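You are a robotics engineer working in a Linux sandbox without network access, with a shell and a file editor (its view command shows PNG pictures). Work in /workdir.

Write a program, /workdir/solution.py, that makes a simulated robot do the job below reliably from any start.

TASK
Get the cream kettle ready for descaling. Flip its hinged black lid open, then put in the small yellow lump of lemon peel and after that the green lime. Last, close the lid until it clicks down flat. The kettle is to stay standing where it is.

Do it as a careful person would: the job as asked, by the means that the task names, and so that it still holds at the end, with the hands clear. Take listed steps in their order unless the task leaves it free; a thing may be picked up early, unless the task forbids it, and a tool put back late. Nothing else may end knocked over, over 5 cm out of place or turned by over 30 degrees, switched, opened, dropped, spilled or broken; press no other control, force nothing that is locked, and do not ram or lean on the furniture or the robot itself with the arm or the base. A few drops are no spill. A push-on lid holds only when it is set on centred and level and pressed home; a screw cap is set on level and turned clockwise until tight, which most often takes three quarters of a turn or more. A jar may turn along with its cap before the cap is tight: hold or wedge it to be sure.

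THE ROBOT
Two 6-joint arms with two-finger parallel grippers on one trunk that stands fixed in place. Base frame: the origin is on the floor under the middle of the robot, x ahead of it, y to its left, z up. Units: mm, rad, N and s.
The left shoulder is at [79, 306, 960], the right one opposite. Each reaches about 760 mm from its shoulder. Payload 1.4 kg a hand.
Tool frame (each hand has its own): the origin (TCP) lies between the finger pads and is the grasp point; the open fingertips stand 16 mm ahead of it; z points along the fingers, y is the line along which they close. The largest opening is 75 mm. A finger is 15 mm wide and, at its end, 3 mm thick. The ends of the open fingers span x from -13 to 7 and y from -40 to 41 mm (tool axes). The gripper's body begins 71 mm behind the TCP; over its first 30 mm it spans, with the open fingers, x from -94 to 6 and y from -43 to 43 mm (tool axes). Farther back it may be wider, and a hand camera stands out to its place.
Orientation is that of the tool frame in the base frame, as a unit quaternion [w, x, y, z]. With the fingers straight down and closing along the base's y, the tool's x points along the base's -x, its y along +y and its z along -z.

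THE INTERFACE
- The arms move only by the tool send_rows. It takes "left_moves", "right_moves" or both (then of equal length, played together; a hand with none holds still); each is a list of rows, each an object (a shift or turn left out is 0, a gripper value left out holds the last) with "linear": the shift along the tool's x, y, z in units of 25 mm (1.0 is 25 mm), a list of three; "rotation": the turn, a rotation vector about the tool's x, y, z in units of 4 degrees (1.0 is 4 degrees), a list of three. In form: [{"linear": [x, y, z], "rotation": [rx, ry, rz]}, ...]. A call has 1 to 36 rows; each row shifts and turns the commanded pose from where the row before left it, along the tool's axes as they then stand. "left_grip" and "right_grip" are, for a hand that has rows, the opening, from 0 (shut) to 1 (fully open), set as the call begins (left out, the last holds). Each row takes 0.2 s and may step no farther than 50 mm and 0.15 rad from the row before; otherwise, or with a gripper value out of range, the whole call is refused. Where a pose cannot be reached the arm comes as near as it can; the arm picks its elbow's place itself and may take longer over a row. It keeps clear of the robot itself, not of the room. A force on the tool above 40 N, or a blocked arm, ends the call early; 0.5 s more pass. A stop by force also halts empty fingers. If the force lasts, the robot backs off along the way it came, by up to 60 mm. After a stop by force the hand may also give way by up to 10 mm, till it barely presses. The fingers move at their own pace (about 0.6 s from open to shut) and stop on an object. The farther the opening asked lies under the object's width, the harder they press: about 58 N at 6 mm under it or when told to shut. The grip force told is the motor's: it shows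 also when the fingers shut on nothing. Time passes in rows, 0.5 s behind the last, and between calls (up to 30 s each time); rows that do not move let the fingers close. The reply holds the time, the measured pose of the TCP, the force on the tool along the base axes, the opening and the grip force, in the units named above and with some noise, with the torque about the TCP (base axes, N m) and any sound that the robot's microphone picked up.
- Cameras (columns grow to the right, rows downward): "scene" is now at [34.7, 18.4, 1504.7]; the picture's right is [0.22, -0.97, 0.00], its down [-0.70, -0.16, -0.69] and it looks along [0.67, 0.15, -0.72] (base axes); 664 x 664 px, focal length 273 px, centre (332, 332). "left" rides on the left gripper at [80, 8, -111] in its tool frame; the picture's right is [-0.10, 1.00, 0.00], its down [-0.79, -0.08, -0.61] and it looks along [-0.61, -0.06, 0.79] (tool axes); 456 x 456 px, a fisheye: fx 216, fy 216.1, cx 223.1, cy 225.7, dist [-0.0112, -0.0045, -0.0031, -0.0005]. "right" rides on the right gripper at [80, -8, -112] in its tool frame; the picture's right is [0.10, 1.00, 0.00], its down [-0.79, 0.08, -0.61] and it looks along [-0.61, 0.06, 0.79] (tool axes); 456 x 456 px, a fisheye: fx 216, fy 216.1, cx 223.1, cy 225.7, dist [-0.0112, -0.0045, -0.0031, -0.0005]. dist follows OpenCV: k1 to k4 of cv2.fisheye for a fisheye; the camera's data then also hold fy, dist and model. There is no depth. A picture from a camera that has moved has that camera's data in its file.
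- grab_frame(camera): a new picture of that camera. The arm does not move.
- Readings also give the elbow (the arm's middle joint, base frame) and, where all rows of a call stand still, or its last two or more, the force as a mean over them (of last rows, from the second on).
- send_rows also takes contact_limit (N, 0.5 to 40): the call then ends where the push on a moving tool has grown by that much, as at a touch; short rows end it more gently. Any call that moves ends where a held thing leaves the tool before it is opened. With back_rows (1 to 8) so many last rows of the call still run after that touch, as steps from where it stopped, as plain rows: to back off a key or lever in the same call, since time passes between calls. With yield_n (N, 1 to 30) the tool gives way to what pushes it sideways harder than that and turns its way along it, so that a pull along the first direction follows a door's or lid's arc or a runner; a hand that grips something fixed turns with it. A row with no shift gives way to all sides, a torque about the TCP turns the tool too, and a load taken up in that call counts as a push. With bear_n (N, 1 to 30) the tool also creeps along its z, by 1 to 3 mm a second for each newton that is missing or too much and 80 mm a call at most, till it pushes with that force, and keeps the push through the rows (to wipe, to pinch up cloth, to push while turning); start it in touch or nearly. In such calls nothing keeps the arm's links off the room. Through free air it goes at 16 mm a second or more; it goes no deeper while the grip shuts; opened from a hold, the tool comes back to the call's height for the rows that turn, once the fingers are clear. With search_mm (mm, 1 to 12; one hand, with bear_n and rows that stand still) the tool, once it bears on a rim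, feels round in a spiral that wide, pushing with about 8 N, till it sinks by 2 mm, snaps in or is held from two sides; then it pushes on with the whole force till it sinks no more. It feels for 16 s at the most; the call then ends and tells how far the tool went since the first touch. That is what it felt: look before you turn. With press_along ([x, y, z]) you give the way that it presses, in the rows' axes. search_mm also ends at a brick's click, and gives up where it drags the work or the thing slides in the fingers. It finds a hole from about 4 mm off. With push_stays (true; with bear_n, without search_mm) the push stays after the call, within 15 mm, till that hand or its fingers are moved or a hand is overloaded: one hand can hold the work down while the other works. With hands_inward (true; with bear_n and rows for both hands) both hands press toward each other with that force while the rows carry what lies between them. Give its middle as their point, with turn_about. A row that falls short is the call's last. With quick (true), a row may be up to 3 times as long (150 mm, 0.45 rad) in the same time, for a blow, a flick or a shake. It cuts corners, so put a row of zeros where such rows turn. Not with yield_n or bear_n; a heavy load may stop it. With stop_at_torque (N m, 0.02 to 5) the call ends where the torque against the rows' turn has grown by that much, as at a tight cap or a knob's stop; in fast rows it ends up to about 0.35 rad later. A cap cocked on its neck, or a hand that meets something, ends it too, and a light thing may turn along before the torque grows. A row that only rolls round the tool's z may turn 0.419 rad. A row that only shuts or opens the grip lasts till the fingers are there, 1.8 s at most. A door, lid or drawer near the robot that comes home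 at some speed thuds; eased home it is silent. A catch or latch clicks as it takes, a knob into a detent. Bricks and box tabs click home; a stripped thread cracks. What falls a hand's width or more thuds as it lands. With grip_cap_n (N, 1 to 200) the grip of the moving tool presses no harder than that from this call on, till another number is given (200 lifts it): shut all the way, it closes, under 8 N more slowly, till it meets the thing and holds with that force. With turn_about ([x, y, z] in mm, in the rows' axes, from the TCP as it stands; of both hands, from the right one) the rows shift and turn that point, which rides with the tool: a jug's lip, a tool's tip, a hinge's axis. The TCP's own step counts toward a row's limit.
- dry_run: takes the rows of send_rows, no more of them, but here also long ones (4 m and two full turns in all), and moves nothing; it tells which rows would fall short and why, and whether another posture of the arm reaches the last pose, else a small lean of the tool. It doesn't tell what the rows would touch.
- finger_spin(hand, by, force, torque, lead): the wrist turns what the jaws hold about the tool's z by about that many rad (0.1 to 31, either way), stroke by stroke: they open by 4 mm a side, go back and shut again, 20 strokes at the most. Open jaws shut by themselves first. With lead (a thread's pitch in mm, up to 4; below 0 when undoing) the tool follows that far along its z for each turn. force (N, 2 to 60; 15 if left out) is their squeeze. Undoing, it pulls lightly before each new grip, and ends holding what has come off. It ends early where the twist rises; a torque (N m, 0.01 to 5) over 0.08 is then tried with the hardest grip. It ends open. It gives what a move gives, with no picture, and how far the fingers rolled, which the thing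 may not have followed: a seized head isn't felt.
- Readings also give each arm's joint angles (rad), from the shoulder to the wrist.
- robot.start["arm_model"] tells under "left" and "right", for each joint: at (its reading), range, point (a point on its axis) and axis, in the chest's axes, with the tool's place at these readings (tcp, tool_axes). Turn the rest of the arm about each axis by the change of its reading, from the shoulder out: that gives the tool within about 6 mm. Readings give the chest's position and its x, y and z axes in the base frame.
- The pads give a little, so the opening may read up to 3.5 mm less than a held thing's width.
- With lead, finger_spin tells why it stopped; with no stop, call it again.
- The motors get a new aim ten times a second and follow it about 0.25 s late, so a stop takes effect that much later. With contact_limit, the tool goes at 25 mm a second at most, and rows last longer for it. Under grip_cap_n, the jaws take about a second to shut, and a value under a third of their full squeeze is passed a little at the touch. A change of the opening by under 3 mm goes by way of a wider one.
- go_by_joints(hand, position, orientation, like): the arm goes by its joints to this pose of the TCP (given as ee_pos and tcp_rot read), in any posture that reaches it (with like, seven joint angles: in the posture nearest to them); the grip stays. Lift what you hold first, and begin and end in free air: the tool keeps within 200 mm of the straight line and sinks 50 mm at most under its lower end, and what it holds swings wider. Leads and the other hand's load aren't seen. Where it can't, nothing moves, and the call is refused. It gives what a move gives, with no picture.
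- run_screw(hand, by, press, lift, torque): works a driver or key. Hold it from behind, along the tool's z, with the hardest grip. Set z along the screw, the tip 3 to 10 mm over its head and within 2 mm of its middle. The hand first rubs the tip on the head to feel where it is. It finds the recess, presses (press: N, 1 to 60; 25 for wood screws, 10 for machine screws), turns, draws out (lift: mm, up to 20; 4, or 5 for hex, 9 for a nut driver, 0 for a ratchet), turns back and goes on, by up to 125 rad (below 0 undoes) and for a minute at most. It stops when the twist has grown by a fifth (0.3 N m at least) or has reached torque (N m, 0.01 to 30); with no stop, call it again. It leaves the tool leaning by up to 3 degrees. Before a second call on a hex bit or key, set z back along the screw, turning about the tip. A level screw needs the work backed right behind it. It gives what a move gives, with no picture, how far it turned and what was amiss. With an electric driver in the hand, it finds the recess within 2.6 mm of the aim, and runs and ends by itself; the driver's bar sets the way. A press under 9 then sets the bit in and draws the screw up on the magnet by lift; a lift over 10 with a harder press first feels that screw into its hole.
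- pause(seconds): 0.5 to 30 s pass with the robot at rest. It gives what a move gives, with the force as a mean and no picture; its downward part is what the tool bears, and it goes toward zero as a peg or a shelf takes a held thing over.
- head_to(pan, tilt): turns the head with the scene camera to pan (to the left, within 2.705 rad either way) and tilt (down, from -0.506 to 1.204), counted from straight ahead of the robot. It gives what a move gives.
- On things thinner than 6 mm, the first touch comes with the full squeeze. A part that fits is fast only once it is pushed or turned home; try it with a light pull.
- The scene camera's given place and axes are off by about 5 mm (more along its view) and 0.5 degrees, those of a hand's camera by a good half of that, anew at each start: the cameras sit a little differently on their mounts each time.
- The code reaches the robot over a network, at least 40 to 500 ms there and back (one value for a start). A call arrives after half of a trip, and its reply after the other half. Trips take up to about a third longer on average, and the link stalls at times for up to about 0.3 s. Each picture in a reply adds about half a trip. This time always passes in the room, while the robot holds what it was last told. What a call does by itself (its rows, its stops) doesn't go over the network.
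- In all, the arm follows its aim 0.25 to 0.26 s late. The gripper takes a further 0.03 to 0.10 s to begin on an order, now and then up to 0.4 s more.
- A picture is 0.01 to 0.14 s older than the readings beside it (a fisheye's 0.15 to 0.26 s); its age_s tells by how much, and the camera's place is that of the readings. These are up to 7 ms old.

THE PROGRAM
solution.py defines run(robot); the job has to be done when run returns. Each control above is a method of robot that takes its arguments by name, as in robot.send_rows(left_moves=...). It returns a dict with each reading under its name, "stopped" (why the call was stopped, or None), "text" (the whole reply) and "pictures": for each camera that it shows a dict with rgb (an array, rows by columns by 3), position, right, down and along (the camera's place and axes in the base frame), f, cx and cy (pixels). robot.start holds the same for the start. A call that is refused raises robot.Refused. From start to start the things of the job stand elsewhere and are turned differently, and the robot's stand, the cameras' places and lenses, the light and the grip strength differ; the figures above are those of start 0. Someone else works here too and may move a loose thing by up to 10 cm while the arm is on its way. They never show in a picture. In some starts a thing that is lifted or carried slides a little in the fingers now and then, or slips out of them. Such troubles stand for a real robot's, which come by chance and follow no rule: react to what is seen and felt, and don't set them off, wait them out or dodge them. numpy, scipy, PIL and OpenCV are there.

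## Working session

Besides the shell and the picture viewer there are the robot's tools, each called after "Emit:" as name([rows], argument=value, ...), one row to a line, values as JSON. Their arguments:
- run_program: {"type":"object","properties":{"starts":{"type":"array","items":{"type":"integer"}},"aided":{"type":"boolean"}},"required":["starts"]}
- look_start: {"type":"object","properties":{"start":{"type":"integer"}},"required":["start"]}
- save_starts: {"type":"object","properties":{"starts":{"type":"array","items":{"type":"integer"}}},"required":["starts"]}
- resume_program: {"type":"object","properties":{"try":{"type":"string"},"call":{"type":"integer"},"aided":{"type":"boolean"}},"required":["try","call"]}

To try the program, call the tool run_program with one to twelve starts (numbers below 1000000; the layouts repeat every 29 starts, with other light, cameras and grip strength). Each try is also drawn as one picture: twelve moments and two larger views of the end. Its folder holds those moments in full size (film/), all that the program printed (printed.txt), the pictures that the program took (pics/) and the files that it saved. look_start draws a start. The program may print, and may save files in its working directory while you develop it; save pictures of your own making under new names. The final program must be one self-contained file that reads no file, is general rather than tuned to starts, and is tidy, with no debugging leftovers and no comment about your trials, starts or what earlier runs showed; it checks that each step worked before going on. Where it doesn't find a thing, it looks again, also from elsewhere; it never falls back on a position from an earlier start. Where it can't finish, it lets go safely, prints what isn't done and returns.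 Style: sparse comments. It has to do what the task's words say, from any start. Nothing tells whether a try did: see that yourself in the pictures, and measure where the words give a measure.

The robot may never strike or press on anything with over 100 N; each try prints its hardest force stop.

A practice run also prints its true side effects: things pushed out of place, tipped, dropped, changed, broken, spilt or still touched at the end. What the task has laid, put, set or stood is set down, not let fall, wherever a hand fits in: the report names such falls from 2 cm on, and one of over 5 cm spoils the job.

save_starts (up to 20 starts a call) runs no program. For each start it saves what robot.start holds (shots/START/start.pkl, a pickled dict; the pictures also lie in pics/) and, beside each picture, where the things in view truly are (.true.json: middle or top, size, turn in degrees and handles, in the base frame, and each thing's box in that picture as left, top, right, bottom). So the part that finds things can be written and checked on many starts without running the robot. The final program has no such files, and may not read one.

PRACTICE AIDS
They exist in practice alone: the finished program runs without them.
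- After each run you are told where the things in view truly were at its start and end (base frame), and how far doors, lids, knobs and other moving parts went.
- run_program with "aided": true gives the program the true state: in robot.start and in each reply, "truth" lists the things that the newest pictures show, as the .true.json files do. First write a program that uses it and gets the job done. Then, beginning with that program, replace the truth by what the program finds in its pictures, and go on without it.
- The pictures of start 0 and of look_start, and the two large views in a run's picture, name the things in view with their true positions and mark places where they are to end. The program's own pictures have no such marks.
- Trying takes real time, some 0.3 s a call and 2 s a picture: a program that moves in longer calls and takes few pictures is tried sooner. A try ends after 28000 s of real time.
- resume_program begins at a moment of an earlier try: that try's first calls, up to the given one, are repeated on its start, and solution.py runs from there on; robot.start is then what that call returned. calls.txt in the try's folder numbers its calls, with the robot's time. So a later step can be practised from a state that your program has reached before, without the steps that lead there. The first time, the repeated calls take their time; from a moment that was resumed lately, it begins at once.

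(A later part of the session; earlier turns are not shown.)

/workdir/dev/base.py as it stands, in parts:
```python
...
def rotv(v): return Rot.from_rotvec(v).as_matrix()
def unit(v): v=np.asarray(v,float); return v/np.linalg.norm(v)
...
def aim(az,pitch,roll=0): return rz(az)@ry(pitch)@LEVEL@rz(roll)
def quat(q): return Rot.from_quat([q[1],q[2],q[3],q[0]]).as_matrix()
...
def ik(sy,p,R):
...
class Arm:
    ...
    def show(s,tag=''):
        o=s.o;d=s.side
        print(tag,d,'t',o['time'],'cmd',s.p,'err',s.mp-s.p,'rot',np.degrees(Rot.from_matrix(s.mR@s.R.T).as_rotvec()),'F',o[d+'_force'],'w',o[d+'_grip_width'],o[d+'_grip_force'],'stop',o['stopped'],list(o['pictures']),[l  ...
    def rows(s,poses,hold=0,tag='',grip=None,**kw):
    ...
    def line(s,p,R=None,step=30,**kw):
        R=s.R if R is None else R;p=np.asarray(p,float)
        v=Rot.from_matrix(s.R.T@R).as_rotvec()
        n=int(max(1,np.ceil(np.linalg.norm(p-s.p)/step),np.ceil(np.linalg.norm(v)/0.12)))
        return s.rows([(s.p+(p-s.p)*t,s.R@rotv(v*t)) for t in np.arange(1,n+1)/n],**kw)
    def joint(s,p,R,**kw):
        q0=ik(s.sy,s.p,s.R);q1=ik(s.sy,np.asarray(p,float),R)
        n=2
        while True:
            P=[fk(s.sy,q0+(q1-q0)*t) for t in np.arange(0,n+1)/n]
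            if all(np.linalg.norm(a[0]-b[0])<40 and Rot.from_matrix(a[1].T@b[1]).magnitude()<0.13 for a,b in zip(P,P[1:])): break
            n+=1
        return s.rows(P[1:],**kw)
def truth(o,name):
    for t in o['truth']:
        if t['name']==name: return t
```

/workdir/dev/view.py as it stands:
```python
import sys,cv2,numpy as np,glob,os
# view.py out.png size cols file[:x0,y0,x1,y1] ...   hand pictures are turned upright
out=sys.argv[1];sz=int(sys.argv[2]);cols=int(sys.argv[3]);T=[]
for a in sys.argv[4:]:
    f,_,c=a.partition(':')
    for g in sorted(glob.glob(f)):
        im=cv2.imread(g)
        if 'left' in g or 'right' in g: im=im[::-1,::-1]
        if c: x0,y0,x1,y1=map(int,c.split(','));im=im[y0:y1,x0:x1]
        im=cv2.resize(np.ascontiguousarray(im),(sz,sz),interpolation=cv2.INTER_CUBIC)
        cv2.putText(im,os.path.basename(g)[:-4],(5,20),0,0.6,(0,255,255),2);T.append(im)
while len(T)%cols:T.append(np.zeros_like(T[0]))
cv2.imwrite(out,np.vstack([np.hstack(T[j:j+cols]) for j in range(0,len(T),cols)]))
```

View /workdir/dev/v.png

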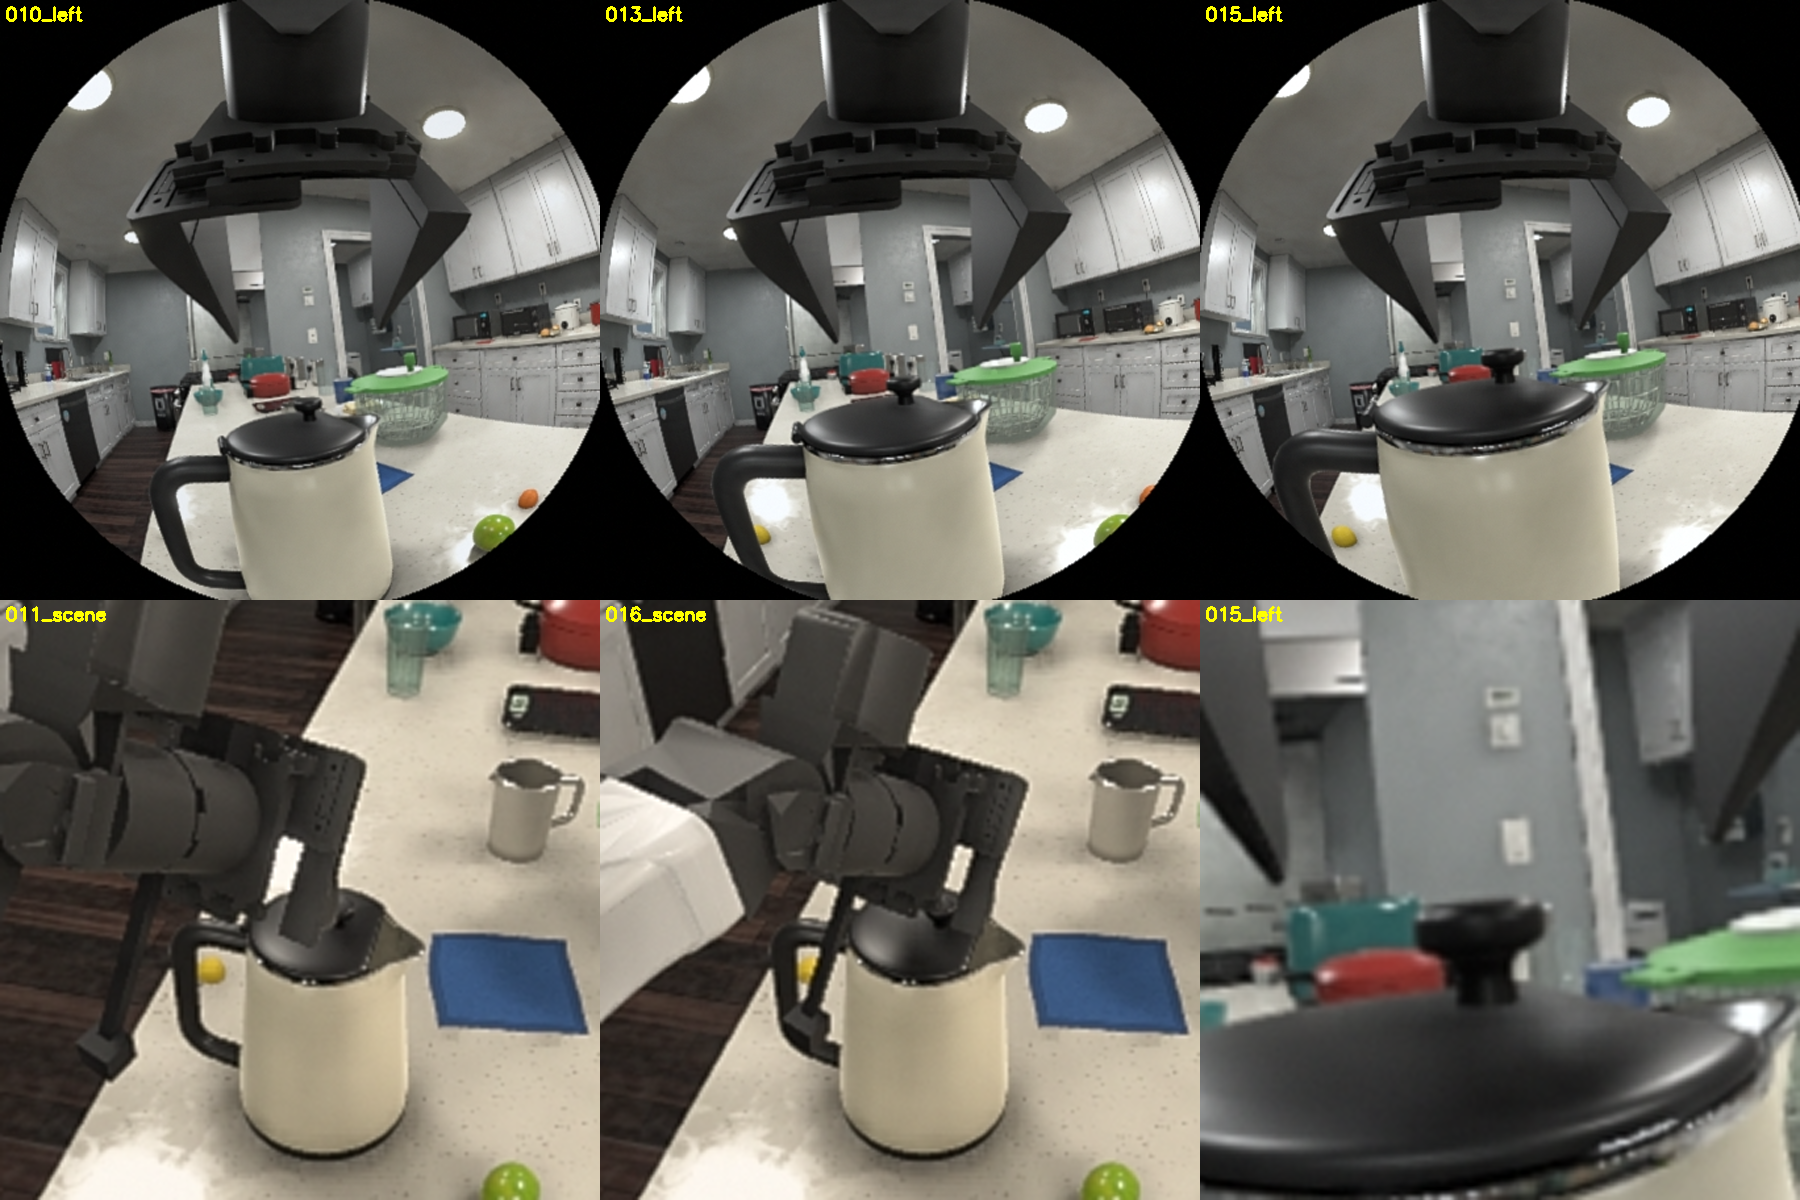

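```bash
cd /workdir; cat >> dev/base.py <<'E'
def camR(c): return np.array([c['right'],c['down'],c['along']],float)
def proj_cam(c,X):
    X=np.asarray(X,float)
    if 'dist' in c:
        r=np.hypot(X[...,0],X[...,1])+1e-9;t=np.arctan2(r,X[...,2]);k=c['dist'];t2=t*t
        s=t*(1+t2*(k[0]+t2*(k[1]+t2*(k[2]+t2*k[3]))))/r
    else: s=1/X[...,2]
    return np.stack([c['cx']+c['f']*s*X[...,0],c['cy']+c.get('fy',c['f'])*s*X[...,1]],-1)
def proj(c,P): return proj_cam(c,(np.asarray(P,float)-c['position'])@camR(c).T)
def ray(c,uv):
    uv=np.asarray(uv,float);x=(uv[...,0]-c['cx'])/c['f'];y=(uv[...,1]-c['cy'])/c.get('fy',c['f'])
    if 'dist' in c:
        d=np.hypot(x,y)+1e-9;t=d.copy();k=c['dist']
        for _ in range(8): t2=t*t;t=d/(1+t2*(k[0]+t2*(k[1]+t2*(k[2]+t2*k[3]))))
        v=np.stack([x/d*np.sin(t),y/d*np.sin(t),np.cos(t)],-1)
    else:
        v=np.stack([x,y,np.ones_like(x)],-1);v/=np.linalg.norm(v,axis=-1,keepdims=True)
    return v@camR(c)
E
cat > dev/o1.py <<'E'
import sys;sys.path.insert(0,'dev')
from base import *
log=pickle.load(open('runs/003_start0/log.pkl','rb'));T=[]
for tag,o in log:
    if tag=='g' and 'left' in o['pictures']:
        c=o['pictures']['left'];im=cv2.resize(c['rgb'][:,:,::-1],None,fx=3,fy=3,interpolation=cv2.INTER_CUBIC)
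        p=np.array(o['left_ee_pos']);R=quat(o['left_tcp_rot'])
        a=np.linspace(0,2*np.pi,60);C=np.c_[np.cos(a),np.sin(a),0*a]
        for P,col in[(C*11+[540,125,1136],(0,0,255)),(C*58+[540,138,1110],(0,255,0)),(p+np.array([[0,0,0],[7,37.5,16],[7,-37.5,16],[-8,37.5,16],[-8,-37.5,16]])@R.T,(255,255,0))]:
            for u in proj(c,P): cv2.circle(im,tuple(np.round(u*3+1).astype(int)),2,col,-1)
        T.append(im[::-1,::-1][500:1150,350:1000])
        print(R.T@(c['position']-p),c['age_s'])
cv2.imwrite('dev/v.png',np.hstack(T))
E
python3 dev/o1.py
```

```text
Traceback (most recent call last):
  File "/workdir/dev/o1.py", line 7, in <module>
    p=np.array(o['left_ee_pos']);R=quat(o['left_tcp_rot'])
               ~^^^^^^^^^^^^^^^
KeyError: 'left_ee_pos'
```

View /workdir/dev/v.png

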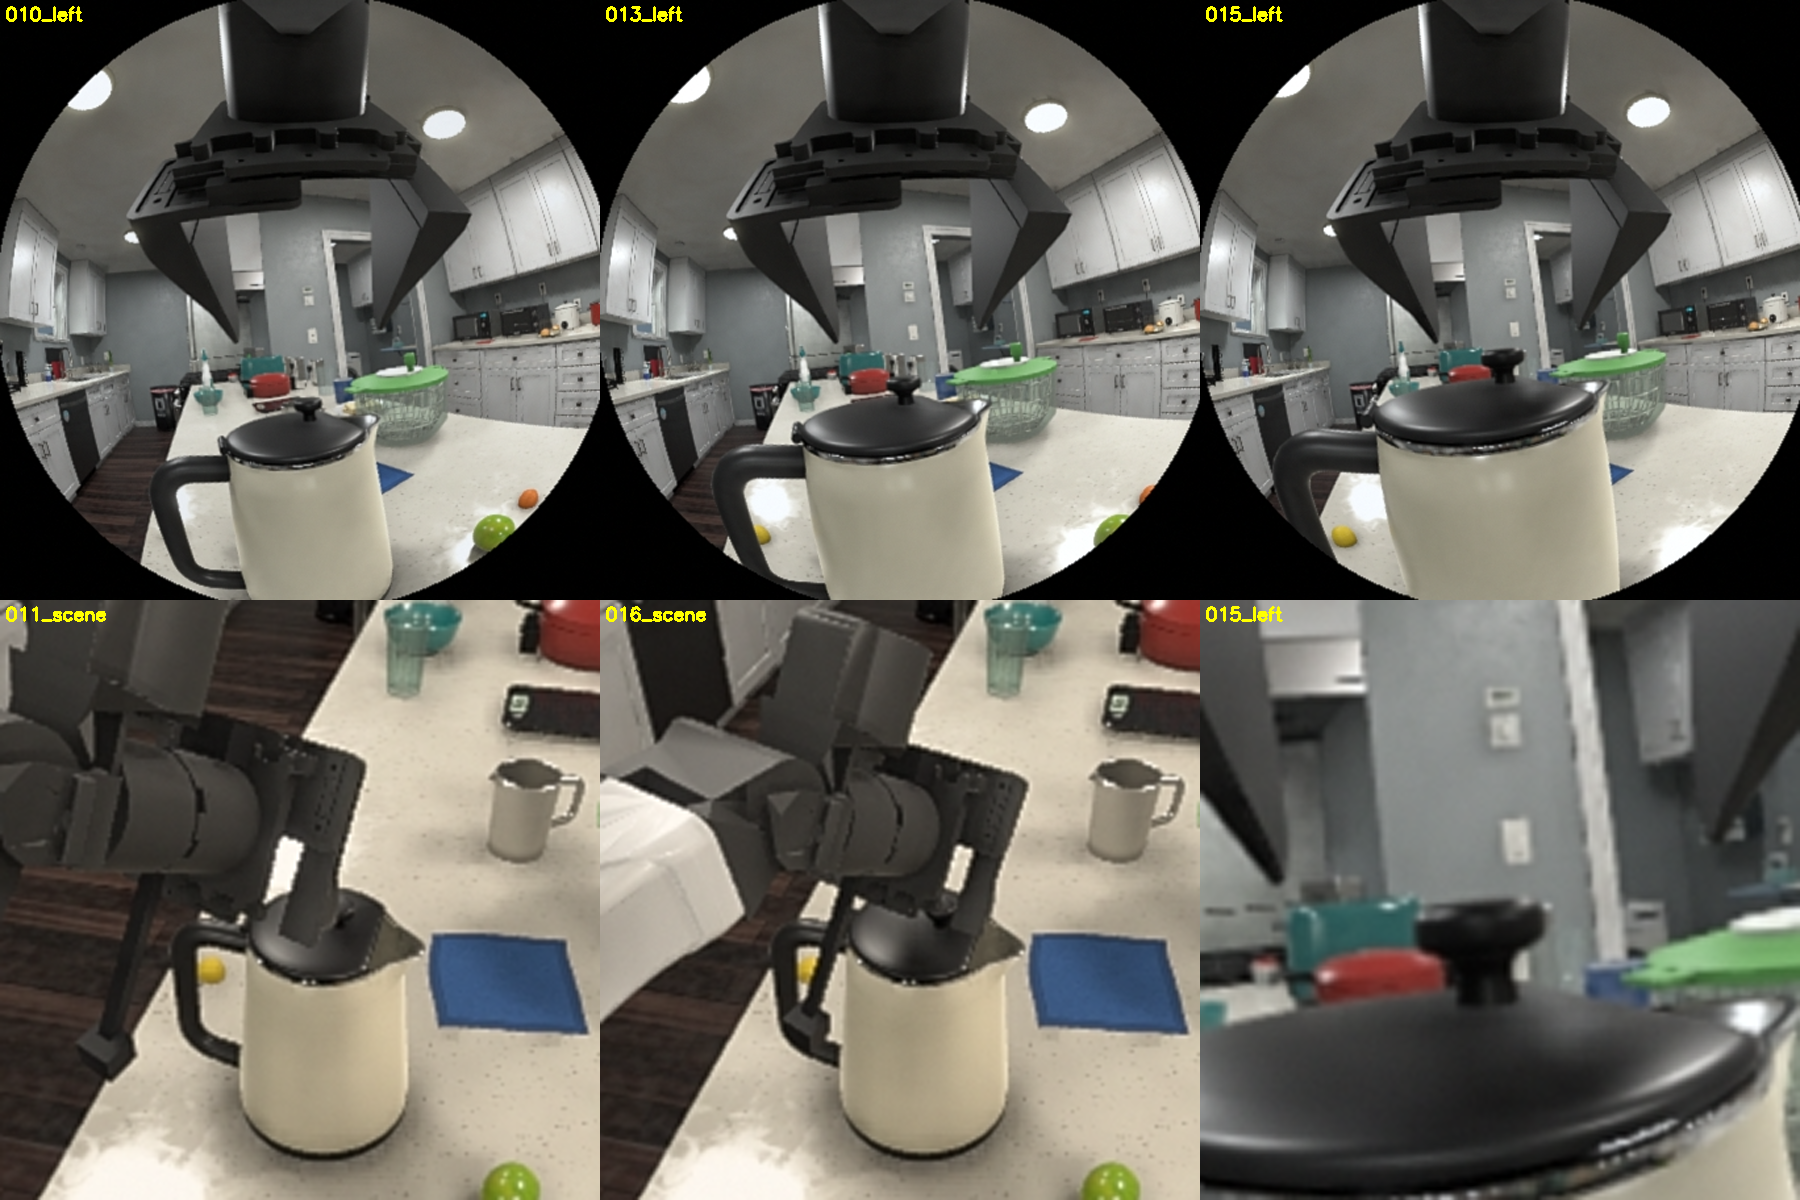

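```bash
cd /workdir; sed -i "s/    if tag=='g' and/    if 'left_ee_pos' in o: lo=o\n    if tag=='g' and/; s/o\['left_ee_pos'\])/lo['left_ee_pos'])/; s/quat(o\[/quat(lo[/" dev/o1.py; python3 dev/o1.py; python3 -c "
import pickle
log=pickle.load(open('runs/003_start0/log.pkl','rb'));print(log[-1][1].keys(),log[-1][1]['truth'][0])"
```

```text
[  79.62    7.97 -111.14] 0.171
[  79.87    7.82 -111.14] 0.169
[  79.78    7.71 -111.42] 0.166
dict_keys(['stopped', 'text', 'taken', 'truth', 'pictures']) {'name': 'kettle lid', 'centre': [539.0, 141.0, 1113.0], 'handles': [[540.0, 125.0, 1136.0]], 'moves': 'turns', 'axis': [-1.0, 0.0, 0.0], 'pivot': [540.0, 200.0, 1113.0], 'now': -0.0, 'shut_open': [0.0, 82.0]}
```

View /workdir/dev/v.png

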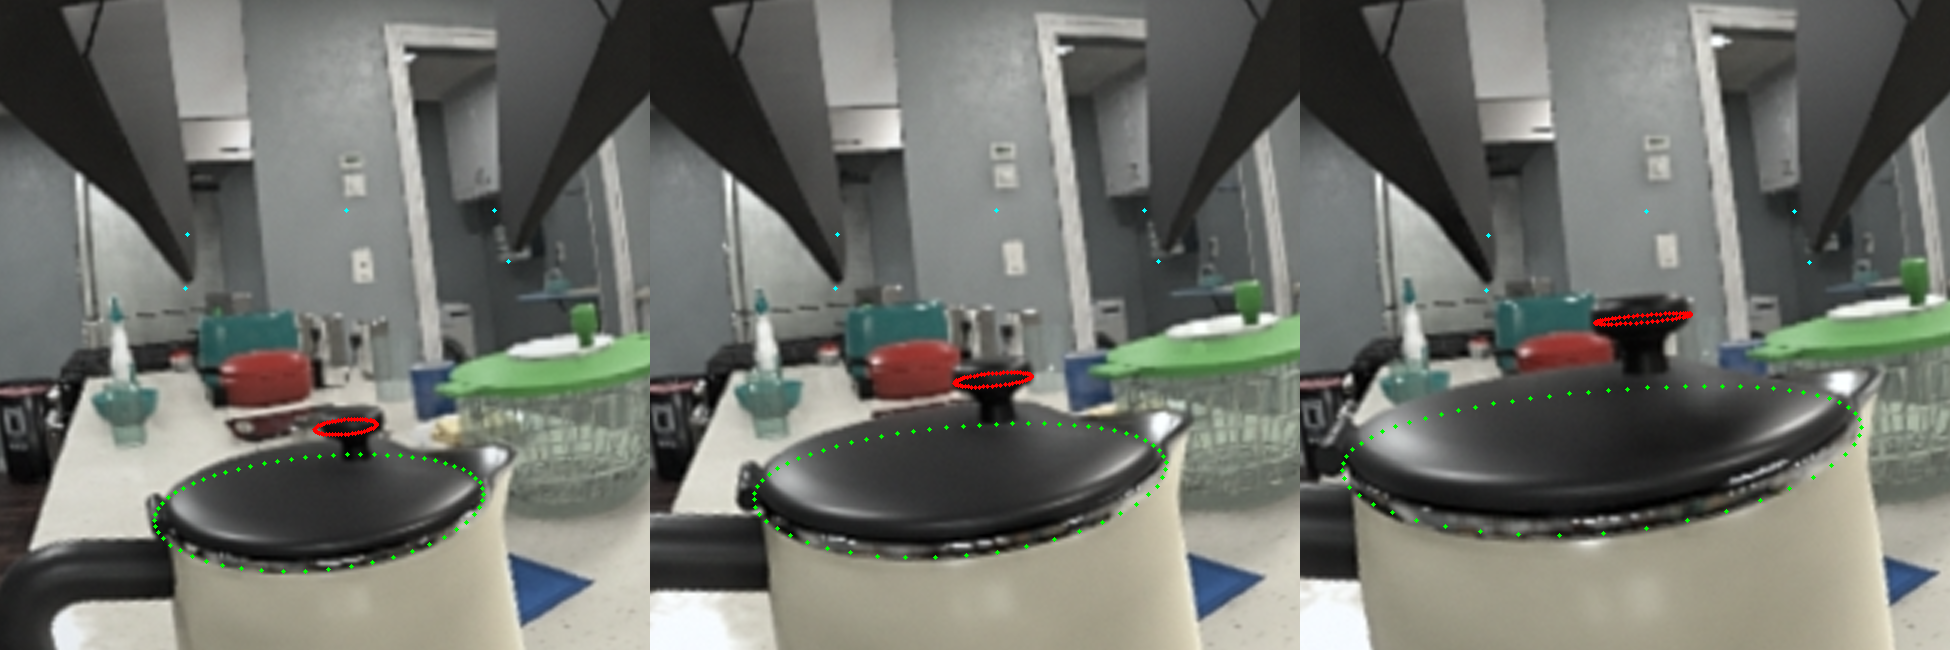

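```bash
cd /workdir; cat > dev/e2.py <<'E'
def run(robot):
    log=[('start',robot.start)]
    L=Arm(robot,'left',log)
    def look(*cams):
        for c in cams:
            o=robot.grab_frame(camera=c);log.append(('g',o))
        print('   lid',truth(o,'kettle lid')['now'],truth(o,'kettle')['centre'],truth(o,'kettle')['yaw'],truth(o,'kettle')['tilt'])
    try:
        kn=np.array([540,125,1136.]);pv=np.array([540,200,1113.]);ax=np.array([-1,0,0.])
        R=aim(-0.3,np.radians(30));p0=kn+R[:,2]*2+[0,0,3]
        L.p=np.array([531.73,127.56,1161]);L.R=R
        def arc(a,b):
            return [(pv+rotv(ax*t)@(p0-pv),rotv(ax*t)@R) for t in np.radians(np.linspace(a,b,int(abs(a-b)/2.5)+1)[1:])]
        L.line(p0,R,tag='at',step=8)
        look('left')
        L.rows([],hold=6,grip=0,grip_cap_n=20,tag='grip')
        look('left')
        L.rows(arc(0,5),tag='5')
        L.rows(arc(5,10),tag='10');look('left')
        L.rows(arc(10,35),tag='35');look('left','scene')
        L.rows([],hold=6,grip=0.7,tag='open');look('left')
        L.rows([],hold=10,tag='wait');look('left')
    finally:
        pickle.dump(log,open('log.pkl','wb'))
E
cat dev/base.py dev/e2.py > solution.py
```

```text
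(no output)
```

Emit:
resume_program(try="runs/003_start0", call=12, aided=true)

```text
start 0: the program ran to its end; ended at 34 s after 14 calls; force stops 0; side effects: none; picture: runs/004_start0/film.png
truly, at the start (base frame, mm): kettle lid middle [539.0, 141.0, 1113.0], turned to -0.0 degrees (shut 0.0, open 82.0); lemon peel middle [687.0, 300.0, 925.0], turned -94.0 degrees; kettle middle [540.0, 169.0, 1012.0], turned 90.0 degrees; lime middle [455.0, -43.0, 937.0], turned 169.0 degrees; carrot end middle [460.0, -142.0, 925.0], turned 0.0 degrees; kettle switch middle [637.0, 193.0, 936.0], turned to -0.0 degrees (shut 0.0, open 14.0); top snack drawer middle [585.0, 115.0, 746.0], slid to 0.0 (shut 0.0, open 475.0)
truly, at the end (base frame, mm): kettle lid middle [540.0, 141.0, 1113.0], turned to -0.0 degrees (shut 0.0, open 82.0); lemon peel middle [687.0, 300.0, 925.0], turned -94.0 degrees; kettle middle [540.0, 169.0, 1012.0], turned 90.0 degrees; lime middle [455.0, -43.0, 937.0], turned 169.0 degrees; carrot end middle [460.0, -142.0, 925.0], turned 0.0 degrees; blue dish cloth middle [752.0, -17.0, 915.0]; top snack drawer middle [585.0, 115.0, 746.0], slid to 0.0 (shut 0.0, open 475.0)
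truly, parts that move: kettle lid turns from 0 (shut) to 82 (open) degrees: -0 at the start, -0 to 32.9 on the way, -0 at the end; kettle switch turns from 0 (shut) to 14 (open) degrees: -0 at the start, -0 to -0 on the way, -0 at the end; top snack drawer slides from 0 (shut) to 475 (open) mm: 0 at the start, 0 to 0 on the way, 0 at the end
at left t 16.8 cmd [ 541.65  124.49 1138.  ] err [-2.95  0.31  5.5 ] rot [-0.16 -0.25  0.39] F [0.6, 0.0, 1.7] w 74.6 0.1 stop None [] ["left joints allow a turn about the tool's z of: [2.094, -1.92]"]
   lid -0.0 [540.0, 169.0, 1012.0] 90.0 0
grip left t 22.4 cmd [ 541.65  124.49 1138.  ] err [-1.15  1.31  1.9 ] rot [ 0.11 -0.25  0.13] F [-0.2, 0.4, 1.4] w 23.0 16.9 stop None [] ["left joints allow a turn about the tool's z of: [2.094, -1.92]"]
   lid -0.0 [540.0, 169.0, 1012.0] 90.0 0
5 left t 23.7 cmd [ 541.65  126.95 1144.49] err [-0.45  1.35 -1.59] rot [ 1.62 -0.04 -0.03] F [1.0, -1.3, 3.1] w 23.0 17.3 stop None [] ["left joints allow a turn about the tool's z of: [2.094, -1.92]"]
10 left t 24.8 cmd [ 541.65  129.98 1150.73] err [-0.75  1.02 -1.23] rot [ 1.62 -0.08  0.  ] F [1.8, -1.0, 2.4] w 23.0 17.6 stop None [] ["left joints allow a turn about the tool's z of: [2.269, -1.92]"]
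   lid 7.5 [540.0, 169.0, 1012.0] 90.0 0
35 left t 27.6 cmd [ 541.65  152.48 1176.79] err [-1.25  0.72 -0.99] rot [ 1.19  0.24 -0.09] F [3.6, -1.1, 5.9] w 23.0 16.8 stop None [] ["left joints allow a turn about the tool's z of: [2.443, -1.571]"]
   lid 32.9 [540.0, 169.0, 1012.0] 90.0 0
open left t 30.9 cmd [ 541.65  152.48 1176.79] err [-1.45 -0.28 -1.09] rot [ 1.03  0.22 -0.33] F [-0.2, 0.5, -1.2] w 51.9 0.1 stop None [] ["left joints allow a turn about the tool's z of: [2.443, -1.571]", 'heard: click']
   lid -0.0 [540.0, 169.0, 1012.0] 90.0 0
wait left t 33.8 cmd [ 541.65  152.48 1176.79] err [-1.45 -0.28 -1.09] rot [ 1.03  0.22 -0.33] F [-0.7, -0.1, 1.0] w 51.9 0.1 stop None [] ["left joints allow a turn about the tool's z of: [2.443, -1.571]"]
   lid -0.0 [540.0, 169.0, 1012.0] 90.0 0
```

```bash
cd /workdir; python3 - <<'E'
s=open('dev/e2.py').read()
a=s.index("        L.line(p0");b=s.index("    finally")
s=s[:a]+'''        L.line(p0,R,tag='at',step=8)
        L.rows([],hold=6,grip=0,grip_cap_n=20,tag='grip')
        L.rows(arc(0,83),tag='83');look('left','scene')
        L.rows([],hold=4,grip=0.55,tag='open');look('left','scene')
        cur=83
        for nxt in (76,70,64,58,52,46):
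            L.rows([],hold=5,grip=0,tag='grip')
            L.rows(arc(cur,nxt),tag=str(nxt));cur=nxt
            L.rows([],hold=8,grip=0.55,tag='open');look('left')
            if truth(log[-1][1],'kettle lid')['now']<20: break
'''+s[b:]
open('dev/e3.py','w').write(s)
E
sed -i "s/not l.startswith(('left_','right_'/not l.startswith(('left','right'/" dev/base.py
cat dev/base.py dev/e3.py > solution.py
```

```text
(no output)
```

Emit:
resume_program(try="runs/003_start0", call=12, aided=true)

```text
start 0: the program ran to its end; ended at 45 s after 16 calls; force stops 0; side effects: none; picture: runs/005_start0/film.png
truly, at the start (base frame, mm): kettle lid middle [539.0, 141.0, 1113.0], turned to -0.0 degrees (shut 0.0, open 82.0); lemon peel middle [687.0, 300.0, 925.0], turned -94.0 degrees; kettle middle [540.0, 169.0, 1012.0], turned 90.0 degrees; lime middle [455.0, -43.0, 937.0], turned 169.0 degrees; carrot end middle [460.0, -142.0, 925.0], turned 0.0 degrees; kettle switch middle [637.0, 193.0, 936.0], turned to -0.0 degrees (shut 0.0, open 14.0); top snack drawer middle [585.0, 115.0, 746.0], slid to 0.0 (shut 0.0, open 475.0)
truly, at the end (base frame, mm): kettle lid middle [540.0, 143.0, 1113.0], turned to -0.0 degrees (shut 0.0, open 82.0); lemon peel middle [687.0, 300.0, 925.0], turned -94.0 degrees; kettle middle [541.0, 171.0, 1012.0], turned 89.0 degrees; lime middle [455.0, -43.0, 937.0], turned 169.0 degrees; carrot end middle [460.0, -142.0, 925.0], turned 0.0 degrees; blue dish cloth middle [752.0, -17.0, 915.0]
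truly, parts that move: kettle lid turns from 0 (shut) to 82 (open) degrees: -0 at the start, -0 to 82 on the way, -0 at the end; kettle switch turns from 0 (shut) to 14 (open) degrees: -0 at the start, -0 to -0 on the way, -0 at the end; top snack drawer slides from 0 (shut) to 475 (open) mm: 0 at the start, 0 to 0 on the way, 0 at the end
at left t 16.8 cmd [ 541.65  124.49 1138.  ] err [-2.95  0.31  5.5 ] rot [-0.16 -0.25  0.39] F [0.6, 0.0, 1.7] w 74.6 0.1 stop None [] []
grip left t 22.0 cmd [ 541.65  124.49 1138.  ] err [-0.85  1.31  1.1 ] rot [ 0.23 -0.11  0.2 ] F [-4.3, 1.8, 0.1] w 22.9 16.9 stop None [] []
83 left t 29.3 cmd [ 541.65  215.61 1191.  ] err [-0.55 -0.51 -1.4 ] rot [ 0.94  0.47 -0.1 ] F [-2.1, 0.4, 3.9] w 22.9 17.5 stop None [] []
   lid 80.9 [541.0, 170.0, 1012.0] 89.0 0
open left t 31.4 cmd [ 541.65  215.61 1191.  ] err [-1.25 -1.11  1.5 ] rot [ 0.68 -0.24 -0.14] F [-2.3, 0.2, 0.2] w 40.9 0.0 stop None [] []
   lid 82.0 [541.0, 170.0, 1012.0] 89.0 0
grip left t 34.7 cmd [ 541.65  215.61 1191.  ] err [-0.25 -1.61 -1.5 ] rot [ 0.17  0.59 -0.43] F [0.1, 0.5, -0.7] w 23.2 15.7 stop None [] []
76 left t 35.7 cmd [ 541.65  205.99 1192.32] err [-0.25 -0.99 -1.42] rot [-0.5   0.37 -0.24] F [-0.2, 1.6, -0.2] w 23.2 15.7 stop None [] []
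open left t 38.2 cmd [ 541.65  205.99 1192.32] err [-0.05 -0.89 -1.52] rot [-0.29  0.31 -0.21] F [-0.8, 0.8, -2.5] w 41.3 0.0 stop None [] []
   lid 75.3 [541.0, 171.0, 1012.0] 89.0 0
grip left t 41.2 cmd [ 541.65  205.99 1192.32] err [-0.15 -0.99 -1.42] rot [-0.16  0.1  -0.29] F [-2.0, 1.2, -0.6] w 23.2 16.6 stop None [] []
70 left t 42.3 cmd [ 541.65  197.67 1192.51] err [ 0.25 -0.47 -1.41] rot [-0.23 -0.03 -0.25] F [-1.7, -0.4, -0.2] w 23.2 16.2 stop None [] []
open left t 44.8 cmd [ 541.65  197.67 1192.51] err [ 0.25 -0.57 -2.11] rot [-0.09  0.33 -0.43] F [-1.6, 0.5, -1.7] w 41.0 0.0 stop None [] ['heard: click']
   lid -0.0 [541.0, 171.0, 1012.0] 89.0 0
```

```bash
cd /workdir; d=runs/005_start0/pics; ls $d; python3 - <<'E'
import glob,subprocess
d='runs/005_start0/pics/'
l=sorted(glob.glob(d+'*left.png'));s=sorted(glob.glob(d+'*scene.png'))
l=[x for x in l if '000_' not in x];s=[x for x in s if '000_' not in x]
subprocess.run(['python3','dev/view.py','dev/v.png','560','3']+l[-4:-1]+[x+':220,180,420,380' for x in s[-2:]]+['runs/004_start0/pics/*scene.png:220,180,420,380'][:0])
E
```

```text
022_left.json
022_left.png
023_scene.json
023_scene.png
025_left.json
025_left.png
026_scene.json
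026_scene.png
031_left.json
031_left.png
036_left.json
036_left.png
```

View /workdir/dev/v.png

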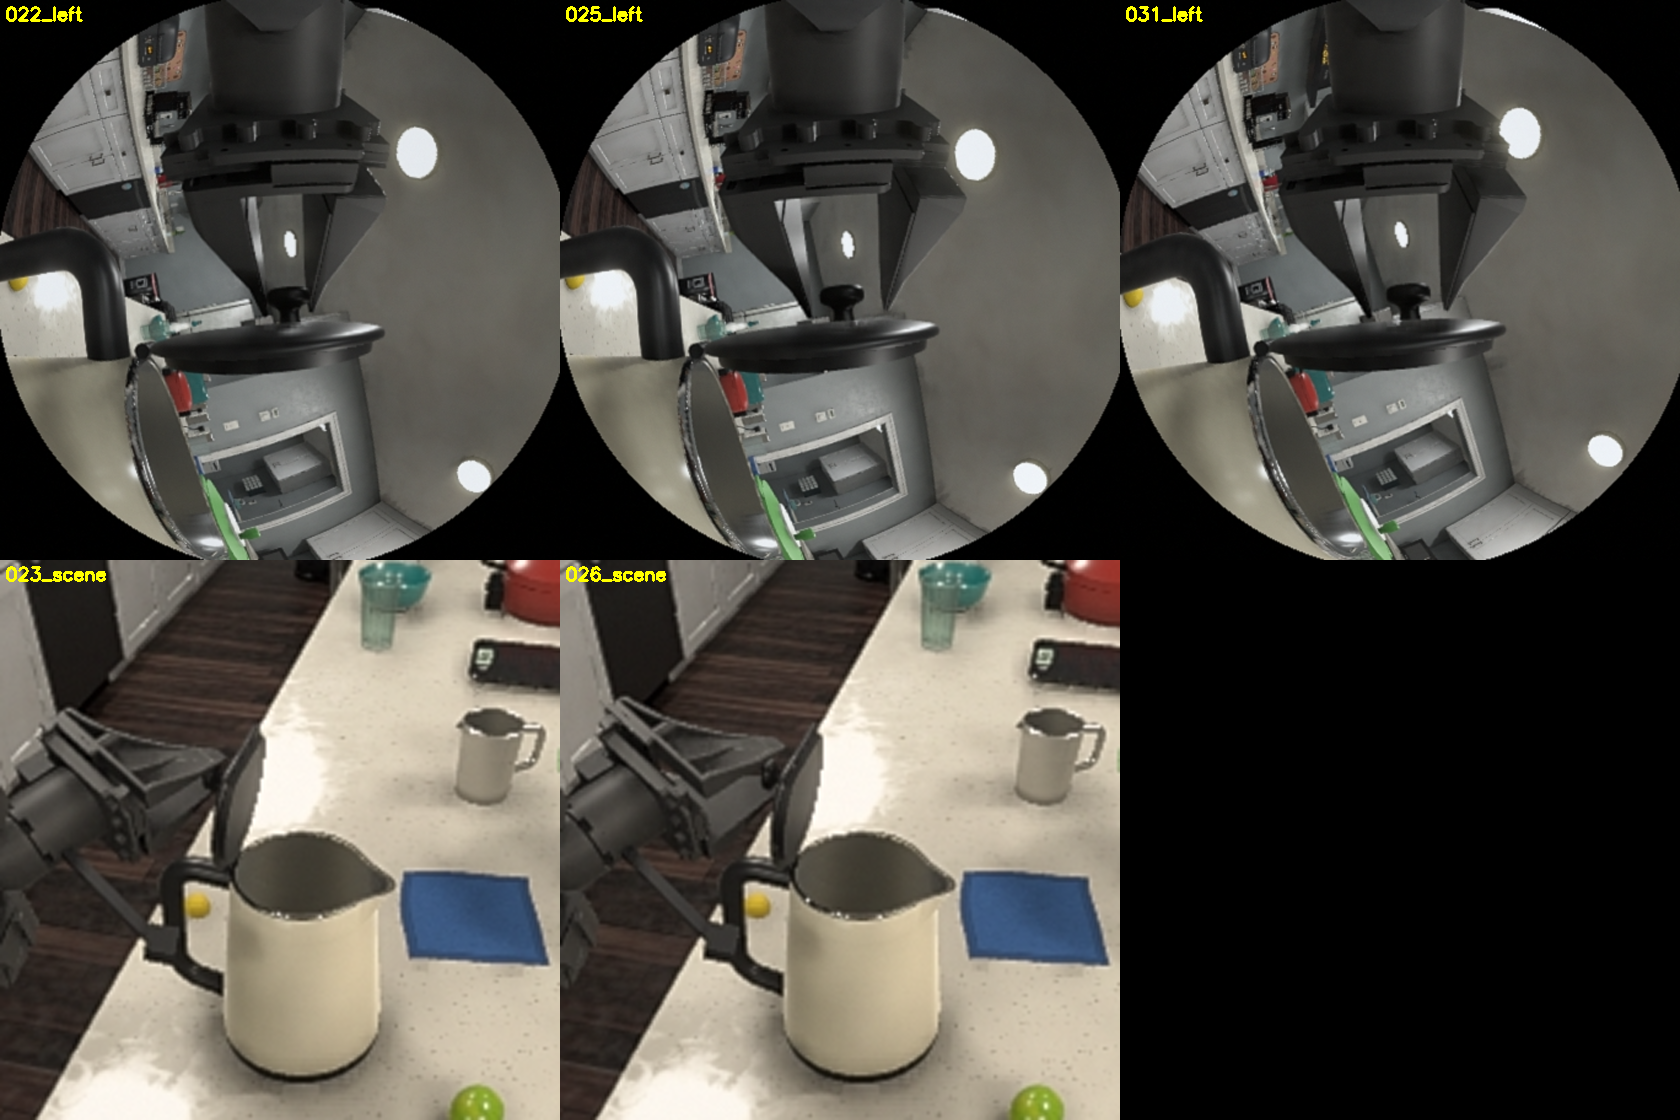

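```bash
cd /workdir; cat > dev/e4.py <<'E'
def run(robot):
    log=[('start',robot.start)]
    L=Arm(robot,'left',log)
    try:
        L.line(L.p+[-20,0,130],tag='up')
        robot.head_to(pan=0.3,tilt=0.5)
        for az,pi,ro,g in[(-1.35,0,0,1),(-1.35,0,-1.2,1),(-1.35,0,1.9,1),(-1.35,0,0,0)]:
            L.joint([380,-50,1370],aim(az,pi,ro),tag='pose',grip=g,hold=2)
            log.append(('g',robot.grab_frame(camera='scene')))
    finally:
        pickle.dump(log,open('log.pkl','wb'))
E
cat dev/base.py dev/e4.py > solution.py;python3 -c "
import sys;sys.path.insert(0,'dev')
from base import *
for az,pi,ro,g in[(-1.35,0,0,1),(-1.35,0,-1.2,1),(-1.35,0,1.9,1)]: print(ik(1,np.array([380,-50,1370.]),aim(az,pi,ro)))"
```

```text
None
[-0.5   0.39  0.61  0.57 -0.85 -1.2 ]
[-0.68  0.01  1.25  0.31 -0.67  1.9 ]
```

Emit:
run_program(starts=[6], aided=true)

```text
start 6: the program crashed; ended at 3 s after 2 calls; force stops 0; side effects: none; picture: runs/006_start6/film.png
truly, at the start (base frame, mm): kettle lid middle [450.0, 54.0, 1113.0], turned to -0.0 degrees (shut 0.0, open 82.0); lemon peel middle [567.0, 307.0, 925.0], turned 130.0 degrees; kettle middle [466.0, 77.0, 1012.0], turned 57.0 degrees; lime middle [680.0, -194.0, 937.0], turned 97.0 degrees; carrot end middle [460.0, -215.0, 925.0], turned 0.0 degrees; top snack drawer middle [585.0, 165.0, 746.0], slid to 0.0 (shut 0.0, open 475.0); kettle switch middle [560.0, 45.0, 936.0], turned to -0.0 degrees (shut 0.0, open 14.0)
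truly, at the end (base frame, mm): kettle lid middle [450.0, 54.0, 1113.0], turned to -0.0 degrees (shut 0.0, open 82.0); lemon peel middle [567.0, 307.0, 925.0], turned 130.0 degrees; kettle middle [466.0, 77.0, 1012.0], turned 57.0 degrees; lime middle [680.0, -194.0, 937.0], turned 97.0 degrees; carrot end middle [460.0, -215.0, 925.0], turned 0.0 degrees; kettle switch middle [560.0, 45.0, 936.0], turned to -0.0 degrees (shut 0.0, open 14.0)
truly, parts that move: kettle lid turns from 0 (shut) to 82 (open) degrees: -0 at the start, -0 to -0 on the way, -0 at the end; top snack drawer slides from 0 (shut) to 475 (open) mm: 0 at the start, 0 to 0 on the way, 0 at the end; kettle switch turns from 0 (shut) to 14 (open) degrees: -0 at the start, -0 to -0 on the way, -0 at the end
up left t 1.6 cmd [ 272.6  377.9 1014.2] err [ 0.7  1.1 -4.4] rot [-0.23  0.69  0.23] F [0.0, -1.7, -2.7] w 75.0 0.1 stop None [] []
Traceback (most recent call last):
  File "solution.py", line 94, in run
    L.joint([380,-50,1370],aim(az,pi,ro),tag='pose',grip=g,hold=2)
    ~~~~~~~^^^^^^^^^^^^^^^^^^^^^^^^^^^^^^^^^^^^^^^^^^^^^^^^^^^^^^^
  File "solution.py", line 62, in joint
    P=[fk(s.sy,q0+(q1-q0)*t) for t in np.arange(0,n+1)/n]
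                   ~~^~~
TypeError: unsupported operand type(s) for -: 'NoneType' and 'float'
```

```bash
cd /workdir; sed -i 's/\[380,-50,1370\]/[350,-30,1320]/; s/tilt=0.5/tilt=0.55/' dev/e4.py; cat dev/base.py dev/e4.py > solution.py;python3 -c "
import sys;sys.path.insert(0,'dev')
from base import *
for az,pi,ro,g in[(-1.35,0,0,1),(-1.35,0,-1.2,1),(-1.35,0,1.9,1)]: print(ik(1,np.array([350,-30,1320.]),aim(az,pi,ro)))"
```

```text
[-0.58  0.    1.22  0.35 -0.77  0.  ]
[-0.5   0.05  1.3   0.22 -0.85 -1.2 ]
[-0.69 -0.21  1.66  0.11 -0.66  1.9 ]
```

Emit:
run_program(starts=[15], aided=true)

```text
start 15: the program ran to its end; ended at 24 s after 10 calls; force stops 0; side effects: none; picture: runs/007_start15/film.png
truly, at the start (base frame, mm): kettle lid middle [619.0, -78.0, 1113.0], turned to -0.0 degrees (shut 0.0, open 82.0); lemon peel middle [629.0, 256.0, 925.0], turned 170.0 degrees; kettle middle [595.0, -92.0, 1012.0], turned -149.0 degrees; lime middle [754.0, -339.0, 937.0], turned -71.0 degrees; carrot end middle [610.0, -328.0, 925.0], turned 0.0 degrees; kettle switch middle [525.0, -22.0, 936.0], turned to -0.0 degrees (shut 0.0, open 14.0); top snack drawer middle [735.0, 65.0, 746.0], slid to 0.0 (shut 0.0, open 475.0)
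truly, at the end (base frame, mm): kettle lid middle [619.0, -78.0, 1113.0], turned to -0.0 degrees (shut 0.0, open 82.0); lemon peel middle [629.0, 256.0, 925.0], turned 170.0 degrees; kettle middle [595.0, -92.0, 1012.0], turned -149.0 degrees; lime middle [754.0, -339.0, 937.0], turned -71.0 degrees; carrot end middle [610.0, -328.0, 925.0], turned 0.0 degrees; kettle switch middle [525.0, -22.0, 936.0], turned to -0.0 degrees (shut 0.0, open 14.0)
truly, parts that move: kettle lid turns from 0 (shut) to 82 (open) degrees: -0 at the start, -0 to -0 on the way, -0 at the end; kettle switch turns from 0 (shut) to 14 (open) degrees: -0 at the start, -0 to -0 on the way, -0 at the end; top snack drawer slides from 0 (shut) to 475 (open) mm: 0 at the start, 0 to 0 on the way, 0 at the end
up left t 1.7 cmd [ 378.9  299.6 1014.9] err [-0.9  0.  -6.1] rot [ 0.12  0.8  -0.11] F [-0.1, -0.9, -2.6] w 74.9 0.0 stop None [] []
pose left t 7.9 cmd [ 350.  -30. 1320.] err [ 1.1 -0.9 -3.8] rot [0.25 0.32 0.61] F [3.0, -1.8, 3.2] w 74.9 0.1 stop None [] []
pose left t 11.8 cmd [ 350.  -30. 1320.] err [-2.   0.3  1.2] rot [-0.12 -0.17 -0.04] F [-3.2, 1.6, -3.0] w 74.9 0.1 stop None [] []
pose left t 18.4 cmd [ 350.  -30. 1320.] err [ 1.3 -2.  -3.3] rot [ 0.28  0.81 -0.49] F [2.4, -2.1, 2.5] w 74.9 0.0 stop None [] []
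pose left t 23.2 cmd [ 350.  -30. 1320.] err [-2.3 -0.1  0.4] rot [ 0.08 -0.68  0.21] F [-3.0, 1.1, -4.8] w 0.2 27.3 stop None [] []
```

```bash
cd /workdir; cat > dev/o2.py <<'E'
import sys;sys.path.insert(0,'dev')
from base import *
log=pickle.load(open('runs/007_start15/log.pkl','rb'));T=[]
for tag,o in log:
    if 'left_ee_pos' in o: lo=o
    if tag=='g':
        c=o['pictures']['scene'];p=np.array(lo['left_ee_pos']);R=quat(lo['left_tcp_rot'])
        # orthographic-like resampling on the tool plane that faces the camera best
        v=R.T@unit(p-c['position']);k=0 if abs(v[1])>abs(v[0]) else 1
        a,z=np.meshgrid(np.arange(-130,110,1/3),np.arange(-270,40,1/3),indexing='ij')
        P=np.zeros(a.shape+(3,));P[...,k]=a;P[...,2]=z
        if k==1:P[...,0]=-30
        u=proj(c,p+P@R.T).astype(np.float32)
        im=cv2.remap(c['rgb'][:,:,::-1],u[...,0],u[...,1],cv2.INTER_CUBIC)
        im=(255*(im/255)**.6).astype(np.uint8)
        for g in range(-120,110,20):
            cv2.line(im,(0,(g+130)*3),(12,(g+130)*3),(0,255,255));cv2.putText(im,'xy'[k]+str(g),(14,(g+130)*3+4),0,.45,(0,255,255))
            for h in range(-260,40,20): cv2.circle(im,((h+270)*3,(g+130)*3),1,(0,255,0),-1)
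        for g in range(-260,40,20): cv2.putText(im,str(g),((g+270)*3-15,14),0,.4,(0,255,255))
        print(v);T.append(im)
cv2.imwrite('dev/v.png',np.vstack([np.hstack(T[:2]),np.hstack(T[2:])]))
E
python3 dev/o2.py
```

```text
[0.55 0.76 0.34]
[-0.51  0.8   0.33]
[ 0.55 -0.76  0.33]
[0.56 0.76 0.33]
```

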